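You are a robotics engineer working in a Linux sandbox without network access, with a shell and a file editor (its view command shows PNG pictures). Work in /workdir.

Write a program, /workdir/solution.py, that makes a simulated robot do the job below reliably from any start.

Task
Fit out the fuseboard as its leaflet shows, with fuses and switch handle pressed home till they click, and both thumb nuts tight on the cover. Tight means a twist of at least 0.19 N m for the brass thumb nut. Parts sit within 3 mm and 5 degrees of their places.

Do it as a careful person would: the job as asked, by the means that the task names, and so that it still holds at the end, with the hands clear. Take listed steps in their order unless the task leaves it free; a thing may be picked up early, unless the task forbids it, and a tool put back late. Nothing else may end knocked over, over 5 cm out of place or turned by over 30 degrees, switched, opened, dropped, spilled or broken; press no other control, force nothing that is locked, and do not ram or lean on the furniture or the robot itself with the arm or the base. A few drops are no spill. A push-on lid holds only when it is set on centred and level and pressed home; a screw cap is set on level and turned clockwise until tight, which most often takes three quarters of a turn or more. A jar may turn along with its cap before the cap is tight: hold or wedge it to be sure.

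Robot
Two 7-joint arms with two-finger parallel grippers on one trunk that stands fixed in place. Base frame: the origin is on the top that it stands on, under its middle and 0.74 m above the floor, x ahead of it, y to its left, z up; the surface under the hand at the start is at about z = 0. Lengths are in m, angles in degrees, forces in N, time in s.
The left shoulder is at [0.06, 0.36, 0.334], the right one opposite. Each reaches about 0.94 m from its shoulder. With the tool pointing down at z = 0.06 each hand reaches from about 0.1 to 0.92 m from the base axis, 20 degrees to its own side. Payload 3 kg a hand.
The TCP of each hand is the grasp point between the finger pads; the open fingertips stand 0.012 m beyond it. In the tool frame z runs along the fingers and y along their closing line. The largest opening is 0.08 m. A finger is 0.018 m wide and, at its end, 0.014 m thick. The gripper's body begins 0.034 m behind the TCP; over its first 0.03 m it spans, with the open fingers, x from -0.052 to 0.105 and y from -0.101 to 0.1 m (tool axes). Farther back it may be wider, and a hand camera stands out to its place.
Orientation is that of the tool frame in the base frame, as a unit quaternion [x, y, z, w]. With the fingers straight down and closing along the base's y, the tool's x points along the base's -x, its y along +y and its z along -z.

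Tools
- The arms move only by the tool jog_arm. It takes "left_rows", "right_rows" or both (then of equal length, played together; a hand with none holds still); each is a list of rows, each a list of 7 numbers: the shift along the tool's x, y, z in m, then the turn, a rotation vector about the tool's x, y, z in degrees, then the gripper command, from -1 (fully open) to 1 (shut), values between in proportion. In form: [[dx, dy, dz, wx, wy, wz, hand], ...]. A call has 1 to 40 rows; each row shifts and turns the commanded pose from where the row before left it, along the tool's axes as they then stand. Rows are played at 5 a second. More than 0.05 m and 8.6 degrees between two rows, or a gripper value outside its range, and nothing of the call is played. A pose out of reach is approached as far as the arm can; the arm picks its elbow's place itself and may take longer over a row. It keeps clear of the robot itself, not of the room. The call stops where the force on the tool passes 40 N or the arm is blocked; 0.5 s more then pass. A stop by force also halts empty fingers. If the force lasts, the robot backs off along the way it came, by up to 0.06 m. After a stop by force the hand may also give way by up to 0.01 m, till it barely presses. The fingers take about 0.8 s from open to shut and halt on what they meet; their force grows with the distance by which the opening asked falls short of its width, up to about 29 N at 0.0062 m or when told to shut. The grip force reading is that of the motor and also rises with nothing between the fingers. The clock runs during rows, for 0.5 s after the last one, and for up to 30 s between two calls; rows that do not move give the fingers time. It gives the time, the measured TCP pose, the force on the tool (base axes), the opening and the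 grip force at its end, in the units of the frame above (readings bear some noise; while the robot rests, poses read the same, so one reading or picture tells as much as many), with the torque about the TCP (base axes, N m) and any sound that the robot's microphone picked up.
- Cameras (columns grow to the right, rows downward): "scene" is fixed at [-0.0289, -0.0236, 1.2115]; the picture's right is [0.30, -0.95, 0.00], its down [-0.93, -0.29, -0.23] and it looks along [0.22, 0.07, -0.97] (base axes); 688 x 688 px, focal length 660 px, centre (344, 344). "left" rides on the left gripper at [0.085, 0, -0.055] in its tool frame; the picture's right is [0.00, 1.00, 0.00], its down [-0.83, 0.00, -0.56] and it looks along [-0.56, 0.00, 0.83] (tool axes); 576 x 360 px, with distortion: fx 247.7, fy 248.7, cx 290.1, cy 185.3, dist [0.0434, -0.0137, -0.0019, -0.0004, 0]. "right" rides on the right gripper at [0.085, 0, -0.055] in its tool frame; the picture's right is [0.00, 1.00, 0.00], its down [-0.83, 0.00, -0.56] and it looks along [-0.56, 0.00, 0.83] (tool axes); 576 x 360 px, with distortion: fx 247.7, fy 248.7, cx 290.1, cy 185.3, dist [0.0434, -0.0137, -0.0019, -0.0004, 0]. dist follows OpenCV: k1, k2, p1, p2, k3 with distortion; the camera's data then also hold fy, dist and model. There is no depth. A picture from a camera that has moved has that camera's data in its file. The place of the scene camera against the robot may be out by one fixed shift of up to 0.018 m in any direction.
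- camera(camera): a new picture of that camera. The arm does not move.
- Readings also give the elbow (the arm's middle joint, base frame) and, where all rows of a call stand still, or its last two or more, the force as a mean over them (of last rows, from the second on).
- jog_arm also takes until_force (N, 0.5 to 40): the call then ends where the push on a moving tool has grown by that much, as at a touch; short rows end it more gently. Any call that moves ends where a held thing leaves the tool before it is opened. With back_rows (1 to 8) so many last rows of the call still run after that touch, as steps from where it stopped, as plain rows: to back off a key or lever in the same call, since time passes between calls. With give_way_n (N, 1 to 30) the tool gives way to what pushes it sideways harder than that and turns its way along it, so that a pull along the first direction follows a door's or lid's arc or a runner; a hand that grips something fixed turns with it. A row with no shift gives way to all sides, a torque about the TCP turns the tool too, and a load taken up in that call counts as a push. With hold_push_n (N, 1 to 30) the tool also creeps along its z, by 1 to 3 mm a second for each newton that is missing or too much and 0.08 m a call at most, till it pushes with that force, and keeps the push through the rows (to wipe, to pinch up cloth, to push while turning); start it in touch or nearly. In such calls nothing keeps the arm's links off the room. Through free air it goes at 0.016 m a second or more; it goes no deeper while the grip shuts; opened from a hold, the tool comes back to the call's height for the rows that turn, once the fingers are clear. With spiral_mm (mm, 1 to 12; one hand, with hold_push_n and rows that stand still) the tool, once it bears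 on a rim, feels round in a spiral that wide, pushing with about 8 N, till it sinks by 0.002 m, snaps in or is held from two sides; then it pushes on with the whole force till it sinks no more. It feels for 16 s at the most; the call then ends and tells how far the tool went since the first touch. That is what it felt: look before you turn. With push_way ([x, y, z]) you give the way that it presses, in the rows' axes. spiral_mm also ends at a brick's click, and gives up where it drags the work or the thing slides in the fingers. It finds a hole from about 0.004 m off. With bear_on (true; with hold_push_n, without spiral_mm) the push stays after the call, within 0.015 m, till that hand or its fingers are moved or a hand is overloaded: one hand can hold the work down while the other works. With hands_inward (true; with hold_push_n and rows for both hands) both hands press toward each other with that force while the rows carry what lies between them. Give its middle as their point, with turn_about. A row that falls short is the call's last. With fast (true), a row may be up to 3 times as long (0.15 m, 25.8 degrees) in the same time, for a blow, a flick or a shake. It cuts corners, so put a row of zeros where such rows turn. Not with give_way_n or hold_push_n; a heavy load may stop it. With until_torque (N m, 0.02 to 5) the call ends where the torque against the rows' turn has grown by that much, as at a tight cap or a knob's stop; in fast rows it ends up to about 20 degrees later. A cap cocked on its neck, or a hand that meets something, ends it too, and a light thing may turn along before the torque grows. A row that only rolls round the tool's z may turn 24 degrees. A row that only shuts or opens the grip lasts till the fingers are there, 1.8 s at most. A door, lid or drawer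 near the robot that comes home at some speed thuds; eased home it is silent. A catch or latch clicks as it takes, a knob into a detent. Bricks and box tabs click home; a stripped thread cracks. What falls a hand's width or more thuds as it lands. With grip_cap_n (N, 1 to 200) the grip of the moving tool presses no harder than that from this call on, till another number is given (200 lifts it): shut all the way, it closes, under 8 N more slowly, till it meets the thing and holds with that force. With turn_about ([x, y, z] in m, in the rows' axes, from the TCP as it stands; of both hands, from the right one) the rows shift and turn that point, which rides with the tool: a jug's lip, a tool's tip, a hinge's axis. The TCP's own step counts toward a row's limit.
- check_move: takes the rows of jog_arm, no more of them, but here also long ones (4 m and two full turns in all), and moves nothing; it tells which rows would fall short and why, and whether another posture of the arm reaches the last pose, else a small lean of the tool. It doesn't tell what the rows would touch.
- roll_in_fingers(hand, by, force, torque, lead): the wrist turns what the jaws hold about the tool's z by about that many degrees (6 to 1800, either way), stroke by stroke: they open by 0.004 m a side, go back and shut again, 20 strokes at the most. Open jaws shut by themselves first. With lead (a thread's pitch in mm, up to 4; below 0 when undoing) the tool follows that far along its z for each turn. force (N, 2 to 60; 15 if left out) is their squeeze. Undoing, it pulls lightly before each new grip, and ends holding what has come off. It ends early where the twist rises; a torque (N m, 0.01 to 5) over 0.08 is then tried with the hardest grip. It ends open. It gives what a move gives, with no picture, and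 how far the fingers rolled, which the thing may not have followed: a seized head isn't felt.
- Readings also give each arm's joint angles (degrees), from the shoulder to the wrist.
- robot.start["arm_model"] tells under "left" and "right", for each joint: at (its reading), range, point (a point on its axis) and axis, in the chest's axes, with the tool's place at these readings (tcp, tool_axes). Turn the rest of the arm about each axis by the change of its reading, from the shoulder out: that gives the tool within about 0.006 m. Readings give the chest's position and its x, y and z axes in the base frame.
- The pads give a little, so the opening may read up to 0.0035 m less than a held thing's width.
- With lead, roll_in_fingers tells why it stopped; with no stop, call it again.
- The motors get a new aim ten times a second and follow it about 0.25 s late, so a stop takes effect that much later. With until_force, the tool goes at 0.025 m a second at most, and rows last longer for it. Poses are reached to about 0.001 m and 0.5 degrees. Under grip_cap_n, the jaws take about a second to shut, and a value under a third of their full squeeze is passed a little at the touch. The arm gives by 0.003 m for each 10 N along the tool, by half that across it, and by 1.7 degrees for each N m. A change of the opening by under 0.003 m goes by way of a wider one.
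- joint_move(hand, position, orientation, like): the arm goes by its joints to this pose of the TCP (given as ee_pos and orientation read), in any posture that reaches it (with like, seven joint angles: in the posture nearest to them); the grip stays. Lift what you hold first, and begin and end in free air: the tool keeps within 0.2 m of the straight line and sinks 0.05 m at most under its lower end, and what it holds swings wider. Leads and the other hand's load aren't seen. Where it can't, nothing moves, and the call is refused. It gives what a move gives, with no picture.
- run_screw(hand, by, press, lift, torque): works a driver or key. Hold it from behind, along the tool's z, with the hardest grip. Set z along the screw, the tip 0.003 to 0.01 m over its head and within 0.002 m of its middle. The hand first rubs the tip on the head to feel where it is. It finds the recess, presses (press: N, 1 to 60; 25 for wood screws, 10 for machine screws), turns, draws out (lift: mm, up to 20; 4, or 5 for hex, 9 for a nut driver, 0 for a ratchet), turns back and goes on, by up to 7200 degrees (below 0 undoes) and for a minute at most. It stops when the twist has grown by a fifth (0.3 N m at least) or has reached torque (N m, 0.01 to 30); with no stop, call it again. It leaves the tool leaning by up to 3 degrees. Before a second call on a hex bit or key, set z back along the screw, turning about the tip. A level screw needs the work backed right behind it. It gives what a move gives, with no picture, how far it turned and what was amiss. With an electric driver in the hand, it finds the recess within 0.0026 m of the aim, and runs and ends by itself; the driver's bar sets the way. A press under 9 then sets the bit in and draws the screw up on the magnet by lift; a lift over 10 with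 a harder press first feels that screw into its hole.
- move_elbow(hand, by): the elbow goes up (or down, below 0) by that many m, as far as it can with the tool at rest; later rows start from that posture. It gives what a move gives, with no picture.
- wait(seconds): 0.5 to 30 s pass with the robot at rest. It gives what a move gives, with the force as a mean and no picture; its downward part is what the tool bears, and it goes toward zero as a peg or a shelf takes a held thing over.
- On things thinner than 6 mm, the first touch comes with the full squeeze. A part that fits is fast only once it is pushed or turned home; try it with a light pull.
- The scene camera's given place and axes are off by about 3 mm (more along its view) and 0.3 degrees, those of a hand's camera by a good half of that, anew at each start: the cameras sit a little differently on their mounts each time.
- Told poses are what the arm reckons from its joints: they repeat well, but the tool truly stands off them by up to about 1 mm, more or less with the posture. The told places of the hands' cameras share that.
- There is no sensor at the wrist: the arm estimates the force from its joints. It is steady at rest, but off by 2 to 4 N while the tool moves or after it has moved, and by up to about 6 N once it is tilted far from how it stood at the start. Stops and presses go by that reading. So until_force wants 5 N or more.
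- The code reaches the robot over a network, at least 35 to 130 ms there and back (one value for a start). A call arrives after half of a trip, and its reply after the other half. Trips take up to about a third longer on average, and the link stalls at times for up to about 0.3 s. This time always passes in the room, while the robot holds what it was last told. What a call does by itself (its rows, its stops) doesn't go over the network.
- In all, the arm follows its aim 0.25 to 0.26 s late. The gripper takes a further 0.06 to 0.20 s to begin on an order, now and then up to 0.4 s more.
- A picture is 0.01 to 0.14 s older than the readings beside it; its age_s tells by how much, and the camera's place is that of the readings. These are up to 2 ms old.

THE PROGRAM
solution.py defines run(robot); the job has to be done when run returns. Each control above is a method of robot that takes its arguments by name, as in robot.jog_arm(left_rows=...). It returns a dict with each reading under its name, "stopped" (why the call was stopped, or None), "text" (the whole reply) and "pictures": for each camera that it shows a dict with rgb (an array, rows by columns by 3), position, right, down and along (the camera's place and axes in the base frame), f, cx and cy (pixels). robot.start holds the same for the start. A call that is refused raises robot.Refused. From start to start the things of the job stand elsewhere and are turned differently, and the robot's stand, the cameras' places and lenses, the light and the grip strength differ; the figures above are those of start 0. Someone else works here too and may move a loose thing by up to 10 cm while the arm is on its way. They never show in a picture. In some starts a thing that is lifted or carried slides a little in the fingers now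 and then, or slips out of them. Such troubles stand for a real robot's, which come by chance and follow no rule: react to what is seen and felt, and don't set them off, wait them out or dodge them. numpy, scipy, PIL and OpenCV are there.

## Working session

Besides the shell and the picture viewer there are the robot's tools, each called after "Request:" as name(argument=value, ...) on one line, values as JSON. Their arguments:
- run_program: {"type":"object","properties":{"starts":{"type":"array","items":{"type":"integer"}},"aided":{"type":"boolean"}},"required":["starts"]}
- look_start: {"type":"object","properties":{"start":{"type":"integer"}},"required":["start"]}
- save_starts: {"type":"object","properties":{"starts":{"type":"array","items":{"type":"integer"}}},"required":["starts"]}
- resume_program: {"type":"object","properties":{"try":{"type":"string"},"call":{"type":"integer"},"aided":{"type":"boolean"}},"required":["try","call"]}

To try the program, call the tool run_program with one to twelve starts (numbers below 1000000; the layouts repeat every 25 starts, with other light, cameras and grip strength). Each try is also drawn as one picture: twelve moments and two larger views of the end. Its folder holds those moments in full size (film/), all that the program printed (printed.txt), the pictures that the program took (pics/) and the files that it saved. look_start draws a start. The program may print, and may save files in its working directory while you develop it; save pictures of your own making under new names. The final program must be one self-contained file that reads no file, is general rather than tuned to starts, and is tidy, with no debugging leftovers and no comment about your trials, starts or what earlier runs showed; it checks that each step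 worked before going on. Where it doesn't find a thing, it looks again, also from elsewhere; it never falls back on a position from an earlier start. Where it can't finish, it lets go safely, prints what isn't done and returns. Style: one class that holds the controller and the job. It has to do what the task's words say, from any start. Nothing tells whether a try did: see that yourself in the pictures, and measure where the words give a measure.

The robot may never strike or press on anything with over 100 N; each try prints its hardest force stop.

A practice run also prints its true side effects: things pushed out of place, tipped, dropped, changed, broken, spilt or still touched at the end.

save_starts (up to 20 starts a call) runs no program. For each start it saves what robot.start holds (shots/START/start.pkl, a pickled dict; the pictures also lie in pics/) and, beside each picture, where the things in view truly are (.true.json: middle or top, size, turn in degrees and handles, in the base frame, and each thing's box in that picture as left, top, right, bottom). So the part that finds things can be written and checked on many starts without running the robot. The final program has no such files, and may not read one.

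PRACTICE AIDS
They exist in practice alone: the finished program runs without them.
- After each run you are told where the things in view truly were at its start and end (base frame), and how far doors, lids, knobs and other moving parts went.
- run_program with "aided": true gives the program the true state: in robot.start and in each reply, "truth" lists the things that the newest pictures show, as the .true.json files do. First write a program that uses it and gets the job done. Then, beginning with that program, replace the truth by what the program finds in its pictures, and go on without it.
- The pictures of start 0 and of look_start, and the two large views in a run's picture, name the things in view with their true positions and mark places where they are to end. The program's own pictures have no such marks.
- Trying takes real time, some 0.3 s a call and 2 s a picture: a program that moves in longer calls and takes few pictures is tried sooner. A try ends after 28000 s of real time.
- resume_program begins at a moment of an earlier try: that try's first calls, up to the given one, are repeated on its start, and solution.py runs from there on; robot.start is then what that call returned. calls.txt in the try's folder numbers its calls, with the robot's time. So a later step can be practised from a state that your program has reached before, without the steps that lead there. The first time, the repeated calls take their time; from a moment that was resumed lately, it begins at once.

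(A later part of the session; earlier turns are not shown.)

```bash
cd /workdir && sed -n 1,430p src/e_class.py
```

```text
# ---------------------------------------------------------------- the job

# The steps in the leaflet's order: the kind of part, and where along the board it goes (mm).
STEPS = {**{f"the {kind} of way {way}": (kind, x) for kind in ("shield", "carrier") for way, x in enumerate(WAYS, 1)},
         "the switch handle": ("handle", 130.0), "the cover": ("cover", np.mean(STUDS)),
         "the first thumb nut": ("nut", STUDS[0]), "the second thumb nut": ("nut", STUDS[1])}
# Shields and carriers have the colours that the board's label gives for their ways.
OWN_PAINTS = {"handle": "orange", "cover": "brown", "nut": "brass"}
# Where each part's foot sits on the board, how far above that it may first touch (mm), and whether it clicks.
SEATS = {"shield": (58.5, 13, False), "carrier": (63.7, 11, True), "handle": (70.5, 10.5, True),
         "cover": (58.5, 61, False), "nut": (114.3, 5, False)}
# Spots on the left half of the table to look down on, and for each new search a set of its own.
SURVEYS = [[(0.14, 0.66), (0.38, 0.52), (0.44, 0.2), (0.2, 0.08)],
           [(0.0, 0.62), (0.35, 0.76), (0.58, 0.55), (0.33, 0.34), (0.55, 0.12), (0.1, 0.12), (0.3, 0.0)]]
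UNSEEN = np.array([box((-100, 900), (-1200, 1200), (0, 270))])
HOVER_HEIGHT = 0.185
# How far the arm gives under each newton when it presses down.
GIVE = 0.45 * MM
PITCHES = sorted({0.0, *np.outer([1, -1], [10, 20, 28, 33, 40, 48, 52, 56]).ravel()}, key=abs)
# A nut: its foot's height on the board once it bears on the cover, the height of the TCP and the opening
# while it is turned, the degrees that run it down with some to spare, and the twist to be felt at the end.
NUT_DOWN, NUT_GRIP, NUT_OPENING, NUT_TURNS, NUT_TWIST = 0.1085, 0.1245, 0.034, 2350, 0.21


class Fitter:
    """Drives the two arms and does the job."""

    def __init__(self, robot):
        self.robot, self.readings, self.clicked = robot, robot.start, False
        chest = np.array(robot.start["chest position"])
        self.arms = {hand: arm_chain(robot.start["arm_model"][hand], chest) for hand in HANDS}
        self.mounts = {hand: SimpleNamespace(shifts=[], error=np.eye(4), table=np.full(3, 135.0)) for hand in HANDS}
        self.aims = {hand: self.tool(hand) for hand in HANDS}
        self.openings = dict.fromkeys(HANDS, 0.08)
        self.loads = dict.fromkeys(HANDS)
        self.parked = {hand: self.parking(hand) for hand in HANDS}
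        self.things, self.to_do, self.colours, self.unseen, self.table = [], dict(STEPS), {}, UNSEEN, None
        self.failed, self.memo, self.least_board_match = [], {}, FAINT_MATCH
        self.board, self.cover = self.add("board"), self.add("cover", OWN_PAINTS["cover"])
        self.add("rest")
        self.add("leaflet")

    def add(self, kind, paint=None):
        self.things.append(SimpleNamespace(kind=kind, paint=paint, shape=SHAPES[kind], pose=None, seat=None,
                                           hold=None, surface=None, last=None, score=0.0))
        return self.things[-1]

    def paint_for(self, kind, x):
        return OWN_PAINTS.get(kind) or self.colours[x]

    def lose(self, thing, near):
        thing.pose, thing.seat, thing.hold, thing.last = None, None, None, near

    def known(self, *left_out):
        return [thing for thing in self.things if thing.pose is not None and not any(thing is o for o in left_out)]

    # ---- the robot's state

    def note(self, reply):
        """Keeps a reply's readings, and whether a part has clicked home and not popped out again since."""
        self.readings = reply
        for sound in str(reply.get("heard")).replace(",", " ").split():
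            self.clicked = {"snap": True, "pop": False}.get(sound, self.clicked)
        return not reply["stopped"]

    def tool(self, hand):
        rotation = Rotation.from_quat(self.readings[hand + "_orientation"]).as_matrix()
        return frame(rotation, self.readings[hand + "_ee_pos"])

    def posture(self, hand):
        return np.radians(self.readings[hand + "_joint angles"])

    def width(self, hand):
        return self.readings[hand + "_width"]

    def holding(self, hand):
        return self.loads[hand] is not None and self.width(hand) > 0.006

    def load_boxes(self, hand):
        load = self.loads[hand]
        return NOTHING if load is None else moved(load.hold, load.shape.boxes)

    def arm_boxes(self, hand, posture):
        arm = self.arms[hand]
        return np.concatenate([link_boxes(arm, posture[None])[0],
                               moved(tool_poses(arm, posture[None])[0], hand_boxes(self.width(hand)))])

    def body_boxes(self):
        return np.concatenate([MAST] + [arm.base for arm in self.arms.values()])

    # ---- short moves

    def command(self, hand):
        return float(np.clip(1 - self.openings[hand] / 0.04, -1, 1))

    def jog(self, hand, rows, end, **options):
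        """Plays rows that should bring the tool to an end pose; False where it was stopped or fell short."""
        arrived = all(self.note(self.robot.jog_arm(**{hand + "_rows": rows[first:first + 40]}, **options))
                      for first in range(0, len(rows), 40))
        give = 0.005 + 0.0006 * np.linalg.norm(self.readings[hand + "_wrist_force"])
        arrived = arrived and apart(self.tool(hand), end) < give and angle(self.tool(hand), end) < 6
        self.aims[hand] = end if arrived else self.tool(hand)
        return arrived

    def glide(self, hand, *poses, step=0.03, **options):
        """Moves the tool through the poses in straight lines."""
        return self.jog(hand, *jog_rows([self.aims[hand], *poses], step, self.command(hand)), **options)

    def roll(self, hand, opening, degrees):
        """Sets the fingers, turns the tool about its own axis (clockwise if positive) and lets it come to rest."""
        self.openings[hand], count = opening, int(np.ceil(abs(degrees) / 24))
        steps = [0] + [round(degrees / count, 1)] * count + [0, 0]
        rows = [[0] * 5 + [step, self.command(hand)] for step in steps]
        return self.jog(hand, rows, self.aims[hand] @ turn("z", sum(steps)))

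    def grip(self, hand, opening):
        self.openings[hand] = min(opening, 0.08)
        self.note(self.robot.jog_arm(**{hand + "_rows": [[0] * 6 + [self.command(hand)]]}))

    def in_reach(self, hand, poses):
        rows, _ = jog_rows([self.aims[hand], *poses], 0.03, self.command(hand))
        return "every row is in reach" in self.robot.check_move(**{hand + "_rows": rows[:40]})["text"]

    # ---- long moves

    def obstacles(self, hand, *left_out, other_parked=True):
        other = HANDS[hand == "left"]
        other_arm = self.arm_boxes(other, self.parked[other] if other_parked else self.posture(other))
        return np.concatenate([boxes_of(self.known(*left_out)), self.unseen, TABLE, grown(MAST, 3 * MM),
                               grown(other_arm, KEEP_OFF / 2), grown(self.arms[other].base, KEEP_OFF)])

    def room(self, hand, postures, opening, load, obstacles):
        """How far the arm, the hand and its load stay from everything, for each posture."""
        arm, gripper = self.arms[hand], hand_boxes(opening)
        tools, links = tool_poses(arm, postures), link_boxes(arm, postures)[:, 3:]
        gaps = [clearance(moved(tools, gripper), obstacles), clearance(links, obstacles) - 5 * MM,
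                own_clearance(arm, postures, gripper)]
        if len(load):
            bare = np.concatenate([grown(obstacles, -KEEP_OFF / 2), self.body_boxes(), arm.links[:1]])
            gaps.append(clearance(moved(tools, load), bare))
        return np.min(gaps, axis=0)

    def postures_for(self, hand, pose, opening, load, obstacles, margin):
        """The clear postures that reach a pose, the easiest first."""
        arm = self.arms[hand]
        if np.linalg.norm(pose[:3, 3] - arm.point[1]) > 0.95:
            return []
        postures, reached = solve_postures(arm, pose, seed_postures(arm, pose))
        postures = postures[reached & (self.room(hand, postures, opening, load, obstacles) > margin)]
        return list(postures[np.argsort(awkwardness(arm, postures))])

    def rest_posture(self, hand, toward, roll=REST_POSTURE[6]):
        x, y = np.array(toward[:2]) - self.arms[hand].point[0, :2]
        return np.array([np.arctan2(y, x) * self.arms[hand].axis[0, 2], *REST_POSTURE[1:6], roll])

    def parking(self, hand, point=None):
        """A posture out to the arm's side; given a point, the shoulder is turned and leant out of its way too."""
        posture = self.rest_posture(hand, (0.12, 2 * self.arms[hand].point[0, 1]))
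        if point is not None:
            toward = self.rest_posture(hand, point)[0] - posture[0]
            swing = (toward + np.pi / 2) % np.pi - np.pi / 2
            tilt = -0.2 * np.sign(np.cos(toward - swing))
            shoulder = np.clip(posture[0] + swing, -2.7, 2.7)
            posture[:6] = shoulder, tilt, posture[0] - shoulder, 2.15 - tilt * np.cos(swing), 0, 1.55
        return posture

    def route(self, hand, goal):
        """Postures between which the arm can go straight, by its joints, to the goal; None if there are none."""
        start, arm = self.posture(hand), self.arms[hand]
        setting = self.width(hand), self.load_boxes(hand), self.obstacles(hand, other_parked=False)
        a, b = (self.rest_posture(hand, tool_poses(arm, end[None])[0, :3, 3], end[6]) for end in (start, goal))
        ahead = self.rest_posture(hand, (1, arm.point[0, 1]), (start[6] + goal[6]) / 2)
        for margin, vias in product((0.018, 0.008), (
                [], [(start + goal) / 3 + (a + b) / 6], [(a + b) / 2], [a], [b], [a, b], [ahead], [a, ahead, b])):
            path = [start, *vias, goal]
            legs = (self.room(hand, np.linspace(p, q, 32), *setting) for p, q in zip(path, path[1:]))
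            if all(gaps.min() > min(margin, gaps[0] - 2 * MM, max(gaps[-1] - 2 * MM, 0)) for gaps in legs):
                return path
        return None

    def swing_to(self, hand, posture, tool):
        """Goes by the joints; gives whether the arm got there, or None where the robot refuses."""
        try:
            arrived = self.note(self.robot.joint_move(
                hand=hand, position=tool[:3, 3].tolist(), like=np.degrees(posture).tolist(),
                orientation=Rotation.from_matrix(tool[:3, :3]).as_quat().tolist()))
        except self.robot.Refused:
            return None
        self.aims[hand] = tool if arrived else self.tool(hand)
        return arrived

    def travel(self, hand, goal):
        """Takes the arm to a posture; False where it found no way, was stopped or lost its load.

        Near the other arm the robot refuses joint moves sooner than rows, so short stretches there are jogged.
        """
        if self.tool(hand)[2, 3] < HOVER_HEIGHT - 0.02:
            self.glide(hand, raised(self.aims[hand], HOVER_HEIGHT - self.aims[hand][2, 3]), until_force=15)
        path = self.route(hand, goal)
        if path is None:
            return False
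        legs = [(start, end) for start, end in zip(path, path[1:]) if abs(end - start).max() > 0.01]
        while legs:
            start, end = legs.pop(0)
            tools = tool_poses(self.arms[hand], np.linspace(start, end, 21))
            points = tools[:, :3, 3]
            swerve = np.linalg.norm(points - np.linspace(points[0], points[-1], 21), axis=1).max()
            straight = swerve < 0.16 and points[:, 2].min() > points[[0, -1], 2].min() - 0.04
            arrived = self.swing_to(hand, end, tools[-1]) if straight else None
            if arrived is None and abs(end - start).max() > 0.35:
                legs[:0] = [(start, (start + end) / 2), ((start + end) / 2, end)]
            elif arrived is None:
                arrived = self.in_reach(hand, tools[10::10]) and self.glide(hand, *tools[10::10])
            if arrived is not None and not arrived:
                return False
        return True

    def is_parked(self, hand):
        return abs(self.posture(hand) - self.parked[hand])[:6].max() < 0.25

    def park(self, hand):
        return self.is_parked(hand) or self.travel(hand, self.parked[hand])

    def make_way_for(self, hand):
        other = HANDS[hand == "left"]
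        if not (self.park(other) or self.park(hand) and self.park(other)):
            raise RuntimeError(f"the {other} arm can't get out of the way")

    # ---- looking

    def view_from(self, hand, picture):
        other = HANDS[hand == "left"]
        screens = [moved(self.tool(hand), hand_boxes(self.width(hand))[:4]), self.body_boxes(),
                   self.arm_boxes(hand, self.posture(hand))[:5], self.arm_boxes(other, self.posture(other))]
        return make_view(picture, self.tool(hand), self.mounts[hand], np.concatenate(screens))

    def look(self, hand):
        return self.view_from(hand, self.robot.camera(camera=hand)["pictures"][hand])

    def look_from(self, hand, poses):
        """A list with the view from the first of these tool poses that the hand gets to, or an empty one."""
        self.make_way_for(hand)
        setting = self.width(hand), self.load_boxes(hand), self.obstacles(hand)
        for pose in poses:
            for posture in self.postures_for(hand, pose, *setting, 0.012)[:1]:
                if self.travel(hand, posture):
                    return [self.look(hand)]
        return []

    def look_down(self, hand, spot, distance, swing=0.0):
        x, y = np.array(spot[:2]) - self.arms[hand].point[0, :2]
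        facing = np.degrees(np.arctan2(y, x)) + swing
        return self.look_from(hand, [aim_camera((*spot[:2], 0), distance + farther, facing, pitch)
                                     for farther, pitch in ((0, 34), (0, 50), (0.08, 34), (0, 15), (0.1, 0))])

    def look_round(self, spots, swing=0.0):
        views = []
        for hand, side in zip(HANDS, (1, -1)):
            self.grip(hand, 0.0)
            for x, y in spots:
                views += self.look_down(hand, (x, y * side), 0.42, swing * side)
            views += self.look_from(hand, [aim_camera((0.68, 0.1 * side, 0.1), 0.52, -15 * side, -10)])
        return views

    def look_at_board(self, hand):
        views = []
        for yaw in heading(self.board.pose) + np.array([0, 180]):
            views += self.look_from(hand, [aim_camera(centre_of(self.board), distance, yaw + aside, pitch) for
                                           aside in (0, 45, -45) for distance, pitch in ((0.24, 0), (0.3, 30))])
        return views

    def move_board(self, pose):
        """Takes over a measured pose of the board, as far as it can have moved on the table."""
        self.board.pose = shift(*pose[:2, 3]) @ turn("z", heading(pose))
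        for thing in self.things:
            if thing.seat is not None:
                thing.pose = self.board.pose @ thing.seat

    def find_large(self, views, thing):
        """Finds the board, the cover, the rest or the leaflet in pictures taken from high up."""
        score, pose = sweep(views, thing.kind)
        if score > LEAST_SWEEP[thing.kind]:
            thing.pose = fit_edges(views, thing.shape, pose, [10, 10, 0.01, 0.01, 0.01, 4], NOTHING, (6, 5, 4, 3, 2))
            if thing is self.board:
                self.move_board(thing.pose)

    def calibrate(self, views):
        """Fits the cameras' mounts together with the board and the small parts."""
        things = [thing for thing in self.known() if thing is self.board or thing.kind not in PATCHES]
        bodies = [(thing.shape, thing.pose, [5, 5, 0.01, 0.01, 0.01, 4], boxes_of(self.known(thing, self.cover)))
                  for thing in things]
        for thing, pose in zip(things, fit_together(views, bodies, (5, 4, 3, 3, 2, 2), [1.5, 1.5, 2.5, 0.3, 0.3, 0.3])):
            thing.pose = pose

    def observe(self, views):
        """Checks the loose things that these pictures show against them, and looks for those that are missing."""
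        eyes, doubtful, faint = np.array([view.told[:3, 3] for view in views]), [], []
        for thing in self.known():
            if thing.paint and thing.seat is None:
                screens, before = boxes_of(self.known(thing, self.cover)), thing.pose
                near = np.linalg.norm(eyes - centre_of(thing), axis=1).min() < (0.33 if len(views) == 1 else 0.7)
                if near and agreement(views, thing, thing.pose, screens)[1] > (0.15 if thing is self.cover else 0.5):
                    thing.score, thing.pose = settle(views, thing, thing.pose, screens)
                    if thing.score < (FAINT_MATCH if thing is self.cover else SURE_MATCH):
                        doubtful.append((thing.score, thing, thing.pose))
                        faint += [(thing, before)] if thing.score > FAINT_MATCH else []
                        self.lose(thing, centre_of(thing, before))
        missing = [thing for thing in self.things if thing.pose is None and thing.hold is None]
        find_parts(views, [thing for thing in missing if thing.kind not in PATCHES], self.known(), doubtful)
        for thing, before in faint:
            if thing.pose is None and clearance(moved(before, thing.shape.boxes), boxes_of(self.known())) > -8 * MM:
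                thing.pose = before
        for thing in missing:
            if thing.kind in PATCHES and len(views) > 1:
                self.find_large(views, thing)

    def survey(self):
        """Finds everything, calibrates the cameras and reads the ways' colours off the board's label."""
        views = [self.view_from(hand, self.robot.start["pictures"][hand]) for hand in HANDS]
        for spots in SURVEYS:
            views += self.look_round(spots)
            self.observe(views)
            if len(self.known()) == len(self.things):
                break
        if self.board.pose is None:
            raise RuntimeError("the fuseboard is nowhere to be seen")
        self.unseen = UNSEEN.copy()
        self.unseen[0, :4] = raised(UNSEEN[0, :4], -0.2)
        self.calibrate(views)
        for hand in HANDS[::-1]:
            views += self.look_at_board(hand)
        self.calibrate(views)
        order = read_label(views, self.board)
        if order is None:
            raise RuntimeError("the fuseboard's label can't be read")
        self.colours = dict(zip(WAYS, order))
        for kind, x in STEPS.values():
            if kind != "cover":
                self.add(kind, self.paint_for(kind, x))
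        self.observe(views)
        if any(thing.pose is None for thing in self.things):
            views += self.look_round(SURVEYS[1], 40)
            self.observe(views)
        self.calibrate(views)
        self.table = ConvexHull(np.vstack([apply(thing.pose, thing.shape.corners)[:, :2] for thing in self.known()]))
        self.unseen = NOTHING

    def search(self, wanted):
        """Looks for lost things round the places where they were last, then everywhere till a wanted one is found."""
        for thing in self.things:
            if thing.pose is None and thing.last is not None:
                hand = HANDS[int(thing.last[1] < 0)]
                self.grip(hand, 0.0)
                views = [view for swing in (-50, 50) for view in self.look_down(hand, thing.last, 0.38, swing)]
                self.observe(views or [self.look(hand)])
                thing.last = None
        for spots, swing in zip(SURVEYS * 2, (0, 0, 60, -60)):
            if any(thing.pose is not None for thing in wanted):
                return
            self.observe(self.look_round(spots, swing))
        if all(thing.pose is None for thing in wanted):
            raise RuntimeError(f"no {wanted[0].paint} {wanted[0].kind} is to be seen")

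    # ---- planning

    def hovers(self, low, height):
        """Poses at this height above a low one: straight back or up, else away from the nearer base and tilted."""
        outward = min(((low[:3, 3] - arm.point[0]) * [1, 1, 0] for arm in self.arms.values()), key=np.linalg.norm)
        backward = np.array([0, 0, 1]) - low[:3, 2]
        yield shift(*backward / backward[2] * height) @ low
        yield raised(low, height)
        for aside, (out, tilt) in product((0, 50, -50), ((0.06, 0), (0.12, 0), (0.04, 20), (0.1, 30))):
            way = turn("z", aside)[:3, :3] @ unit(outward)
            tilted = Rotation.from_rotvec(np.cross([0, 0, 1], way) * np.radians(tilt)).as_matrix()
            yield frame(tilted @ low[:3, :3], low[:3, 3] + way * out + [0, 0, height])

    def descent(self, hand, pose, rise, opening, load, obstacles):
        """A way down to a tool pose, straight for the last rise: the hover above it, and what it all costs."""
        if any(hand == other and apart(pose, missed) < 0.02 and angle(pose, missed) < 7
               for other, missed in self.failed):
            return None
        arm, low = self.arms[hand], raised(pose, rise)
        hanging = (pose[2, 3] - moved(pose, load)[:, 2, 3] + load[:, 4, 2]).max(initial=0.012)
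        height = max(HOVER_HEIGHT, 0.14 + hanging, low[2, 3] + 0.03) - low[2, 3]

        def follow(posture, start, end, carried):
            postures, reached = solve_postures(arm, between(start, end, np.linspace(0, 1, 7)),
                                               np.tile(posture, (7, 1)), 20)
            smooth = reached.all() and abs(np.diff(postures, axis=0)).max() < 0.4
            gaps = self.room(hand, postures, opening, carried, obstacles) if smooth else np.zeros(1)
            return postures, gaps

        for posture in self.postures_for(hand, pose, opening, NOTHING, obstacles, 2 * MM)[:2]:
            lower, gaps = follow(posture, pose, low, NOTHING)
            for style, hover in enumerate(self.hovers(low, height) if gaps.min() > 2 * MM else ()):
                upper, gaps = follow(lower[-1], low, hover, load)
                if gaps.min() > 2 * MM and gaps[-1] > 0.012:
                    cost = 0.5 * awkwardness(arm, np.vstack([lower, upper])).max() + 0.1 * min(style, 4)
                    return SimpleNamespace(pose=pose, low=low, hover=hover, posture=upper[-1], lowest=lower[0], cost=cost)
        return None

    def remembered(self, key, pose, work_out):
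        """Saves working out the same thing twice within one round of planning."""
        key = (key, *pose[:3].round(4).ravel())
        if key not in self.memo:
            self.memo[key] = work_out()
        return self.memo[key]

    def free_grasps(self, thing, pose, pitch, makeshift, around):
        """The grasps on a thing that leave room for the hand, with the best few tool poses of each."""
        grasps = []
        for grasp in grasps_on(thing.shape, pose, pitch, makeshift):
            tight, roomy = (crowding(clearance(moved(grasp.tools, hand_boxes(grasp.span + gap)), around, 0.01)) + cost
                            for gap, cost in ((0.005, 0.7), (0.011, 0)))
            costs = grasp.costs + np.minimum(tight, roomy) + abs(pitch) / 20
            few = np.argsort(costs)[:min(40, np.isfinite(costs).sum())]
            if len(few):
                grasp.openings = grasp.span + np.where(tight < roomy, 0.005, 0.011)[few]
                grasp.tools, grasp.holds, grasp.costs = grasp.tools[few], grasp.holds[few], costs[few]
                grasps.append(grasp)
        return grasps

    def plan(self, thing, pose, targets, rise, most_slant, makeshift=False):
        """The cheapest way to take a thing from a pose to one of the targets: hand, grasp and both descents."""
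        bases = [grown(arm.base, KEEP_OFF) for arm in self.arms.values()]
        around = np.concatenate([boxes_of(self.known(thing)), TABLE, grown(MAST, 3 * MM), *bases])
        obstacles = {hand: self.obstacles(hand, thing) for hand in HANDS}
        best = hopeless = SimpleNamespace(cost=np.inf)
```

```bash
cd /workdir && sed -n 431,868p src/e_class.py
```

```text
        def way_down(hand, tool, height, opening, hold):
            load = moved(hold, thing.shape.boxes)
            return self.remembered((hand, opening), tool, lambda: self.descent(
                hand, tool, height, opening, load, obstacles[hand])) or hopeless

        for pitch in PITCHES:
            if abs(pitch) / 20 + 0.5 > best.cost:
                break
            options = []
            for grasp, target in product(self.remembered((pitch, makeshift, id(thing)), pose, lambda: self.free_grasps(
                    thing, pose, pitch, makeshift, around)), targets):
                places = target @ inverse(grasp.holds)
                slant = 180 - lean(places[0])
                if slant < most_slant and grasp.costs[0] + 0.3 < best.cost:
                    gaps = clearance(moved(places, hand_boxes(grasp.width + 0.011)), around, 0.01)
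                    costs = grasp.costs + crowding(gaps) + (slant / 45) ** 2
                    options.append((costs.min(), grasp, costs.argmin(), target))
            for (cost, grasp, k, target), hand in product(sorted(options, key=lambda option: option[0]), HANDS):
                cost += 0.3 * self.is_parked(hand)
                if cost + 0.3 < best.cost:
                    hold = grasp.holds[k]
                    pick = way_down(hand, grasp.tools[k], 0.04, grasp.openings[k], hold)
                    if cost + pick.cost + 0.15 < best.cost:
                        cost += pick.cost + way_down(hand, target @ inverse(hold), rise, grasp.width + 0.011, hold).cost
                        if cost < best.cost:
                            best = SimpleNamespace(cost=cost, hand=hand, pick=pick, hold=hold, width=grasp.width,
                                                   span=grasp.span, opening=grasp.openings[k], target=target)
        return None if best is hopeless else best

    def targets_at(self, thing, seat):
        """The poses in which a thing fits a seat on the board."""
        spins = [turn("z", spin) for spin in np.arange(0.0, 360, thing.shape.spin or 30)]
        if thing.kind == "shield":
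            spins += [spin @ thing.shape.rests[0] @ shift(z=thing.shape.size[2]) @ UPSIDE_DOWN for spin in spins]
        return self.board.pose @ seat @ np.array(spins)

    def plan_to_seat(self, thing, pose, seat, most_slant=30):
        return self.plan(thing, pose, self.targets_at(thing, seat), (SEATS[thing.kind][1] + 8) * MM, most_slant)

    def free_spots(self, thing, near):
        """Places on the table with room round them, the handiest first."""
        spots = np.mgrid[0.1:0.7:0.025, -0.7:0.7:0.025].reshape(2, -1).T
        spots = spots[(spots @ self.table.equations[:, :2].T + self.table.equations[:, 2]).max(1) < 0]
        around = np.concatenate([boxes_of(self.known(thing)), self.body_boxes()])
        column = np.array([box((0, 0), (0, 0), (10, 30))])
        gaps = clearance(moved(shift(*spots.T), column), around, 0.13) - thing.shape.size[:2].min() / 2
        reach = np.array([np.linalg.norm(spots - arm.point[0, :2], axis=1) for arm in self.arms.values()])
        costs = (-12 * gaps + 6 * np.maximum(0.36 - reach, 0).sum(0) + 2 * np.maximum(reach - 0.65, 0).sum(0)
                 + np.linalg.norm(spots - near[:2], axis=1))
        chosen = []
        for k in np.argsort(costs):
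            if gaps[k] > 0.035 and all(np.linalg.norm(spots[k] - spot) > 0.07 for spot in chosen + [near[:2]]):
                chosen.append(spots[k])
        return chosen[:10]

    def targets_on(self, thing, spot, rest):
        """The poses in which a thing can lie at a spot in this way without touching anything."""
        middle = shift(*-centre_of(thing, rest)[:2]) @ rest
        targets = shift(*spot) @ turn("z", np.arange(0.0, 360, 30)) @ middle
        return targets[clearance(moved(targets, thing.shape.boxes), boxes_of(self.known(thing))) > 0.015]

    def plan_righting(self, thing, pose, seat, spots):
        """A move to one of the spots that turns a thing more nearly upright; if upright, it can be seated from there."""
        flat = thing.kind == "shield" and lean(pose) > 135
        for rest, spot in product(thing.shape.rests, spots):
            if lean(rest) < 1 or lean(rest) < lean(pose) - 45 and not flat:
                plan = self.plan(thing, pose, self.targets_on(thing, spot, rest), 0.03, 68, makeshift=lean(pose) > 135)
                if plan and (lean(rest) > 1 or self.plan_to_seat(thing, plan.target, seat)):
                    return plan
        return None

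    def plan_shifting(self, thing, pose, seat, spots):
        """A move, by any grasp that will do, to a spot where a thing lies as before but can be got at."""
        rest = shift(z=-apply(pose, thing.shape.corners)[:, 2].min()) @ pose
        for spot in spots:
            targets = list(self.targets_on(thing, spot, rest))
            for _ in range(4):
                plan = self.plan(thing, pose, targets, 0.03, 68, makeshift=True)
                if plan is None:
                    break
                if self.plan_to_seat(thing, plan.target, seat) or self.plan_righting(thing, plan.target, seat, [spot]):
                    return plan
                targets = [target for target in targets if angle(target, plan.target) > 40]
        return None

    def plan_next_move(self, things, seat):
        """One of the things and a plan for it: straight to the seat if there is a good one, else by way of the table."""
        for stage, thing in product(range(4), things):
            for hand, arm in self.arms.items():
                if np.linalg.norm((centre_of(thing) - arm.point[0])[:2]) < 0.28:
                    self.parked[hand] = self.parking(hand, centre_of(thing))
            self.memo.clear()
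            if stage in (0, 3):
                plan = self.plan_to_seat(thing, thing.pose, seat, 45 if stage else 30)
            else:
                planner = self.plan_righting if stage == 1 else self.plan_shifting
                plan = planner(thing, thing.pose, seat, self.free_spots(thing, centre_of(thing)))
            if plan:
                plan.thing, plan.direct = thing, stage in (0, 3)
                return plan
        return None

    def way_to(self, hand, targets, rise):
        """Carries the load to a hover above the handiest of the targets; gives that descent, or None."""
        thing, ways = self.loads[hand], []
        opening, obstacles = self.width(hand) + 0.011, self.obstacles(hand)
        places = targets @ inverse(thing.hold)
        for target, place, cost in zip(targets, places, crowding(
                clearance(moved(places, hand_boxes(opening)), obstacles, 0.01) + 0.5 * MM)):
            way = np.isfinite(cost) and lean(place) > 110 and self.descent(
                hand, place, rise, opening, self.load_boxes(hand), obstacles)
            if way:
                way.target, way.cost = target, way.cost + cost + 0.1 * abs(way.posture - self.posture(hand)).max()
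                ways.append(way)
        for way in sorted(ways, key=lambda way: way.cost):
            if self.travel(hand, way.posture) and self.in_reach(hand, [way.low, way.pose]):
                return way
            if not self.holding(hand):
                break
            self.failed.append((hand, way.pose))
        return None

    # ---- handling

    def fetch(self, thing, plan):
        """Picks a thing up; False where it has been moved, is out of reach or isn't in the fingers."""
        hand, pick, planned = plan.hand, plan.pick, thing.pose
        self.make_way_for(hand)
        self.grip(hand, plan.opening)
        self.failed.append((hand, pick.pose))
        if not (self.travel(hand, pick.posture) and self.in_reach(hand, [pick.low, pick.pose])):
            return False
        for height in (0.04, 0.0):
            self.observe([self.look(hand)])
            if thing.pose is None or apart(thing.pose, planned) > 0.008 or angle(thing.pose, planned) > 10:
                break
            grasp = thing.pose @ inverse(planned) @ pick.pose
            if clearance(moved(grasp, hand_boxes(plan.opening)), boxes_of(self.known(thing))) < 1 * MM:
                break
            self.glide(hand, raised(grasp, height), **({} if height else {"step": 0.005, "until_force": 9}))
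            if apart(self.tool(hand), raised(grasp, height)) > 2.5 * MM:
                break
        else:
            self.grip(hand, 0.0)
            if plan.width - 4 * MM < self.width(hand) < plan.width + 2 * MM:
                self.failed.pop()
                self.take_up(hand, thing, grasp @ plan.hold)
                self.glide(hand, raised(grasp, 0.02), step=0.015)
                self.glide(hand, raised(grasp, 0.04), pick.hover)
                return self.holding(hand)
            self.grip(hand, plan.opening)
            self.lose(thing, centre_of(thing))
        self.withdraw(hand, pick)
        return False

    def take_up(self, hand, thing, pose):
        """Notes how a thing that the fingers have just closed on sits in them, and how it looks there."""
        view = self.look(hand)
        thing.hold = fit_hold(view, thing.shape, inverse(view.tool) @ pose)
        thing.surface = surface_of(view, thing.shape, view.tool @ thing.hold)
        thing.pose, thing.last, self.loads[hand] = None, None, thing

    def withdraw(self, hand, way):
        aim = self.aims[hand]
        self.glide(hand, raised(aim, max(0, way.low[2, 3] - aim[2, 3])), way.hover)

    def release(self, hand):
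        """Takes the load off the fingers and opens them."""
        self.glide(hand, self.tool(hand))
        self.grip(hand, self.width(hand) + 0.012)
        self.forget_load(hand)

    def forget_load(self, hand):
        if self.loads[hand] is not None:
            self.loads[hand].hold = self.loads[hand] = None

    def measure_load(self, hand):
        """Measures how the load sits in the fingers now, and gives the picture."""
        view, thing = self.look(hand), self.loads[hand]
        slide, thing.score = slide_in_fingers(view, thing)
        if not np.allclose(slide, np.eye(4)):
            thing.hold = fit_hold(view, thing.shape, slide @ thing.hold)
        view.screens = np.concatenate([view.screens, moved(self.tool(hand), self.load_boxes(hand))])
        return view

    def measure_board(self, view):
        """The board's pose as this picture has it, with the arm's own error; None where it doesn't seem to be there.

        The cover hides the board while it is in the hand; the last measure holds then.
        """
        if self.cover.hold is not None:
            return self.board.pose
        board, screens = self.board, boxes_of(self.known(self.board, self.cover))
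        pose = fit_edges([view], board.shape, board.pose, [1.5, 1.5, 1, 0.15, 0.15, 0.4], screens, (5, 4, 3, 2, 2))
        board.score = edge_match(view, outline(view, board.shape, pose, screens))
        return pose if board.score > self.least_board_match and abs(pose[2, 3]) < 4 * MM else None

    def set_down(self, hand, targets):
        """Stands the load on the table at one of the targets; False where it is still in the fingers."""
        thing = self.loads[hand]
        way = self.way_to(hand, targets, 0.03)
        if way is None:
            return not self.holding(hand)
        for height in (0.03, -0.5 * MM):
            self.measure_load(hand)
            self.glide(hand, raised(way.target @ inverse(thing.hold), height),
                       **({} if height > 0 else {"step": 0.003, "until_force": 8}))
            if not self.holding(hand):
                self.withdraw(hand, way)
                return True
        self.release(hand)
        thing.pose = way.target
        self.glide(hand, raised(self.aims[hand], 0.04), step=0.01)
        self.glide(hand, way.hover)
        self.observe([self.look(hand)])
        return True

    def put_aside(self, hand):
        """Stands the load on any free spot, as nearly the way it hangs as it can lie."""
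        thing = self.loads[hand]
        hanging = self.tool(hand) @ thing.hold
        for rest in sorted(thing.shape.rests, key=lambda rest: -rest[2, :3] @ hanging[2, :3]):
            for spot in self.free_spots(thing, hanging[:3, 3]):
                if self.set_down(hand, self.targets_on(thing, spot, rest)):
                    return
        raise RuntimeError(f"there is no place to put the {thing.kind} down")

    def feel_for_seat(self, hand, force):
        """Lets the robot feel round with the load till it sinks, and then push it down with this force."""
        self.note(self.robot.jog_arm(**{hand + "_rows": [[0] * 6 + [self.command(hand)]] * 3}, hold_push_n=force,
                                     spiral_mm=3, push_way=(-self.tool(hand)[2, :3]).tolist()))
        self.aims[hand] = self.tool(hand)

    def press_home(self, hand, goal, clicks):
        """Lowers the load into its seat, where the tool is at the goal; True once it is home."""
        def offset():
            return ((self.tool(hand) - goal) @ hold)[:3, 3]

        def is_home():
            return self.clicked if clicks else offset()[2] < 1.5 * MM and np.linalg.norm(offset()) < 3.5 * MM

        hold, self.clicked = self.loads[hand].hold, False
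        self.glide(hand, raised(goal, -1.5 * MM), step=0.003, until_force=7)
        if self.holding(hand) and not is_home() and offset()[2] > (4.5 if clicks else 2.5) * MM:
            self.feel_for_seat(hand, 18 if clicks else 9)
        for force in (13, 19, 25, 28) if clicks else (10,):
            if self.holding(hand) and not is_home() and np.linalg.norm(offset()) < 6 * MM:
                self.glide(hand, shift(*offset()) @ raised(goal, -force * GIVE), step=0.002)
        return self.holding(hand) and is_home()

    def insert(self, hand, seat):
        """Fits the load into its seat and lets go of it; False where that didn't come off."""
        thing = self.loads[hand]
        _, entry, clicks = SEATS[thing.kind]
        way = self.way_to(hand, self.targets_at(thing, seat), (entry + 8) * MM)
        if way is None:
            return False
        fitted = inverse(self.board.pose) @ way.target
        for attempt in range(5):
            if not self.holding(hand):
                break
            board = self.measure_board(self.measure_load(hand))
            if board is None:
                break
            self.move_board(board)
            goal = board @ fitted @ inverse(thing.hold)
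            if clearance(moved(goal, hand_boxes(self.width(hand))), boxes_of(self.known())) < 0.5 * MM:
                break
            if attempt == 0:
                self.glide(hand, raised(goal, min(0.07, self.aims[hand][2, 3] - goal[2, 3])),
                           raised(goal, (entry + 8) * MM), step=0.02)
            elif self.glide(hand, raised(goal, (entry + 2) * MM)) and self.press_home(hand, goal, clicks):
                self.release(hand)
                self.glide(hand, raised(self.aims[hand], 0.045), step=0.015)
                seated = self.is_seated(hand, thing, fitted) and (self.clicked or not clicks)
                thing.seat = fitted if seated else None
                self.withdraw(hand, way)
                return seated
            else:
                self.glide(hand, raised(self.aims[hand], (goal - self.aims[hand])[2, 3] + (entry + 8) * MM), step=0.008)
        self.withdraw(hand, way)
        return False

    def is_seated(self, hand, thing, fitted):
        """Looks whether a thing that was just let go of sits in its place, and notes where it is."""
        view = self.look(hand)
        board = self.measure_board(view)
        expected = (self.board.pose if board is None else board) @ fitted
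        screens = boxes_of(self.known(self.board))
        pose = fit_edges([view], thing.shape, expected, [1.5, 1.5, 1.5, 1.5, 1.5, 1.5 if thing.shape.spin else 0.01],
                         screens, (5, 4, 3, 2, 2))
        thing.score = agreement([view], thing, pose, screens)[0]
        seated = thing.score > 0.15 and apart(pose, expected) < 7 * MM
        thing.pose = self.board.pose @ fitted if seated else pose
        if not seated and thing.score < GOOD_MATCH:
            self.lose(thing, pose[:3, 3])
        return seated

    def find_board_again(self, hand):
        """Looks for the board from high up; if it hasn't moved, poorer pictures of it will do from now on."""
        board, before = self.board, self.board.pose
        self.grip(hand, 0.0)
        views = [view for swing in (-50, 50) for view in self.look_down(hand, centre_of(board), 0.45, swing)]
        if views:
            self.find_large(views, board)
        old, new = (agreement(views, board, pose, NOTHING)[0] for pose in (before, board.pose))
        if new < old + 0.03 or apart(before, board.pose) > 0.15:
            self.move_board(before)
            self.least_board_match *= 0.6

    # ---- the steps

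    def install(self, kind, x):
        """Brings a loose part of the right colour into its seat at x on the board, and gives the part."""
        paint, seat, dead_ends = self.paint_for(kind, x), shift(x * MM, 0, SEATS[kind][0] * MM), 0
        wanted = [thing for thing in self.things if (thing.kind, thing.paint) == (kind, paint) and thing.seat is None]
        self.failed.clear()
        for _ in range(20):
            self.search(wanted)
            found = [thing for thing in wanted if thing.pose is not None]
            plan = self.plan_next_move(sorted(found, key=lambda thing: lean(thing.pose) > 20), seat)
            if plan is None:
                dead_ends += 1
                if dead_ends == 3:
                    break
                for thing in found:
                    self.lose(thing, centre_of(thing))
                self.failed.clear()
                continue
            hand, thing = plan.hand, plan.thing
            if self.fetch(thing, plan):
                if not plan.direct:
                    self.set_down(hand, plan.target[None])
                elif self.insert(hand, seat) or self.holding(hand) and self.insert(hand, seat):
                    return thing
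            if self.holding(hand):
                self.put_aside(hand)
                if plan.direct and self.loads[hand] is None:
                    self.find_board_again(hand)
            if self.loads[hand] is not None:
                print(f"The {paint} {kind} slipped out of the fingers.")
                self.forget_load(hand)
                self.lose(thing, self.tool(hand)[:3, 3])
        raise RuntimeError(f"the {paint} {kind} can't be seated")

    def reach_for_nut(self, nut):
        """Brings a hand above a nut on its stud; gives the hand, its way down and how far it can roll each way."""
        ways, swings = [], np.arange(12.0, 109, 12)
        for hand, yaw in product(HANDS, np.arange(0.0, 360, 30)):
            pose, obstacles = pointing_down((*nut.pose[:2, 3], NUT_GRIP), yaw), self.obstacles(hand, nut)
            way = self.descent(hand, pose, 0.03, NUT_OPENING, NOTHING, obstacles)
            if way:
                rolled = way.lowest + np.radians(np.outer(np.outer(swings, [1, -1]), np.arange(7) == 6))
                low, high = self.arms[hand].limits[6] + [0.3, -0.3]
                free = (self.room(hand, rolled, NUT_OPENING, NOTHING, obstacles) > 3 * MM)
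                free &= (low < rolled[:, 6]) & (rolled[:, 6] < high)
                swing = 12 * np.cumprod(free.reshape(-1, 2).all(1)).sum()
                if swing:
                    ways.append((way.cost + 108 / swing + 0.3 * self.is_parked(hand), hand, way, swing))
        for _, hand, way, swing in sorted(ways, key=lambda entry: entry[0]):
            self.make_way_for(hand)
            self.grip(hand, NUT_OPENING)
            sweep_poses = [way.pose @ turn("z", degrees) for degrees in (-swing, 0, swing)]
            if self.travel(hand, way.posture) and self.in_reach(hand, [way.low, way.pose, *sweep_poses]):
                return hand, way, swing
        raise RuntimeError("a thumb nut is out of reach")

    def twist_on_nut(self, hand):
        """The greatest twist that the nut bears in a few short turns, each with a new grip."""
        twists = []
        while len(twists) < 5 and max(twists, default=0) < NUT_TWIST:
            self.roll(hand, 0.0, 6)
            held = self.readings[hand + "_wrist_torque"][2]
            self.grip(hand, NUT_OPENING)
            twists.append(held - self.readings[hand + "_wrist_torque"][2])
        self.roll(hand, NUT_OPENING, -6 * len(twists))
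        return max(twists)

    def tighten(self, nut):
        """Runs a nut down its stud with the hardest grip, stroke by stroke; True once it is felt to be tight."""
        for _ in range(3):
            hand, way, swing = self.reach_for_nut(nut)
            self.glide(hand, way.low)
            board = self.measure_board(self.look(hand))
            if board is not None:
                break
            self.withdraw(hand, way)
            self.find_board_again(hand)
        else:
            raise RuntimeError("the fuseboard can't be made out")
        self.move_board(board)
        middle = frame(way.pose[:3, :3], (*(board @ nut.seat)[:2, 3], NUT_GRIP))
        self.glide(hand, middle, step=0.01, until_force=9)
        tight = False
        for turned in np.arange(1, 1.6 * NUT_TURNS / (2 * swing)) * 2 * swing:
            if not self.roll(hand, NUT_OPENING, -2 * swing if turned > 2 * swing else -swing):
                self.glide(hand, middle @ turn("z", -swing))
            tight = turned > NUT_TURNS + 2 * swing and self.twist_on_nut(hand) >= NUT_TWIST
            if tight:
                break
            self.roll(hand, 0.0, 2 * swing)
            if abs(self.width(hand) - nut.shape.size[0]) > 4 * MM:
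                self.lose(nut, middle[:3, 3])
                break
        self.grip(hand, NUT_OPENING)
        self.glide(hand, middle)
        self.withdraw(hand, way)
        if tight:
            nut.seat = shift(*nut.seat[:2, 3], NUT_DOWN)
        return tight

    def work(self):
        """Does the job step by step; a step stays on the list till it is seen or felt to be done."""
        if not self.colours:
            self.survey()
        for name, step in list(self.to_do.items()):
            part = self.install(*step)
            if part.kind != "nut" or self.tighten(part) or part.seat is None and self.tighten(self.install(*step)):
                del self.to_do[name]

    def stand_clear(self):
        """Puts down whatever is still in the fingers and takes both arms out to the sides."""
        for hand in HANDS:
            if self.holding(hand):
                self.put_aside(hand)
        for hand in HANDS * 2:
            self.park(hand)


def run(robot):
    fitter = Fitter(robot)
    for phase in (fitter.work, fitter.stand_clear):
        try:
            phase()
        except (RuntimeError, robot.Refused) as trouble:
            print(f"Stopped, because {trouble}.")
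    print("Not done: " + ", ".join(fitter.to_do) + "." if fitter.to_do else "The fuseboard is fitted out.")
```

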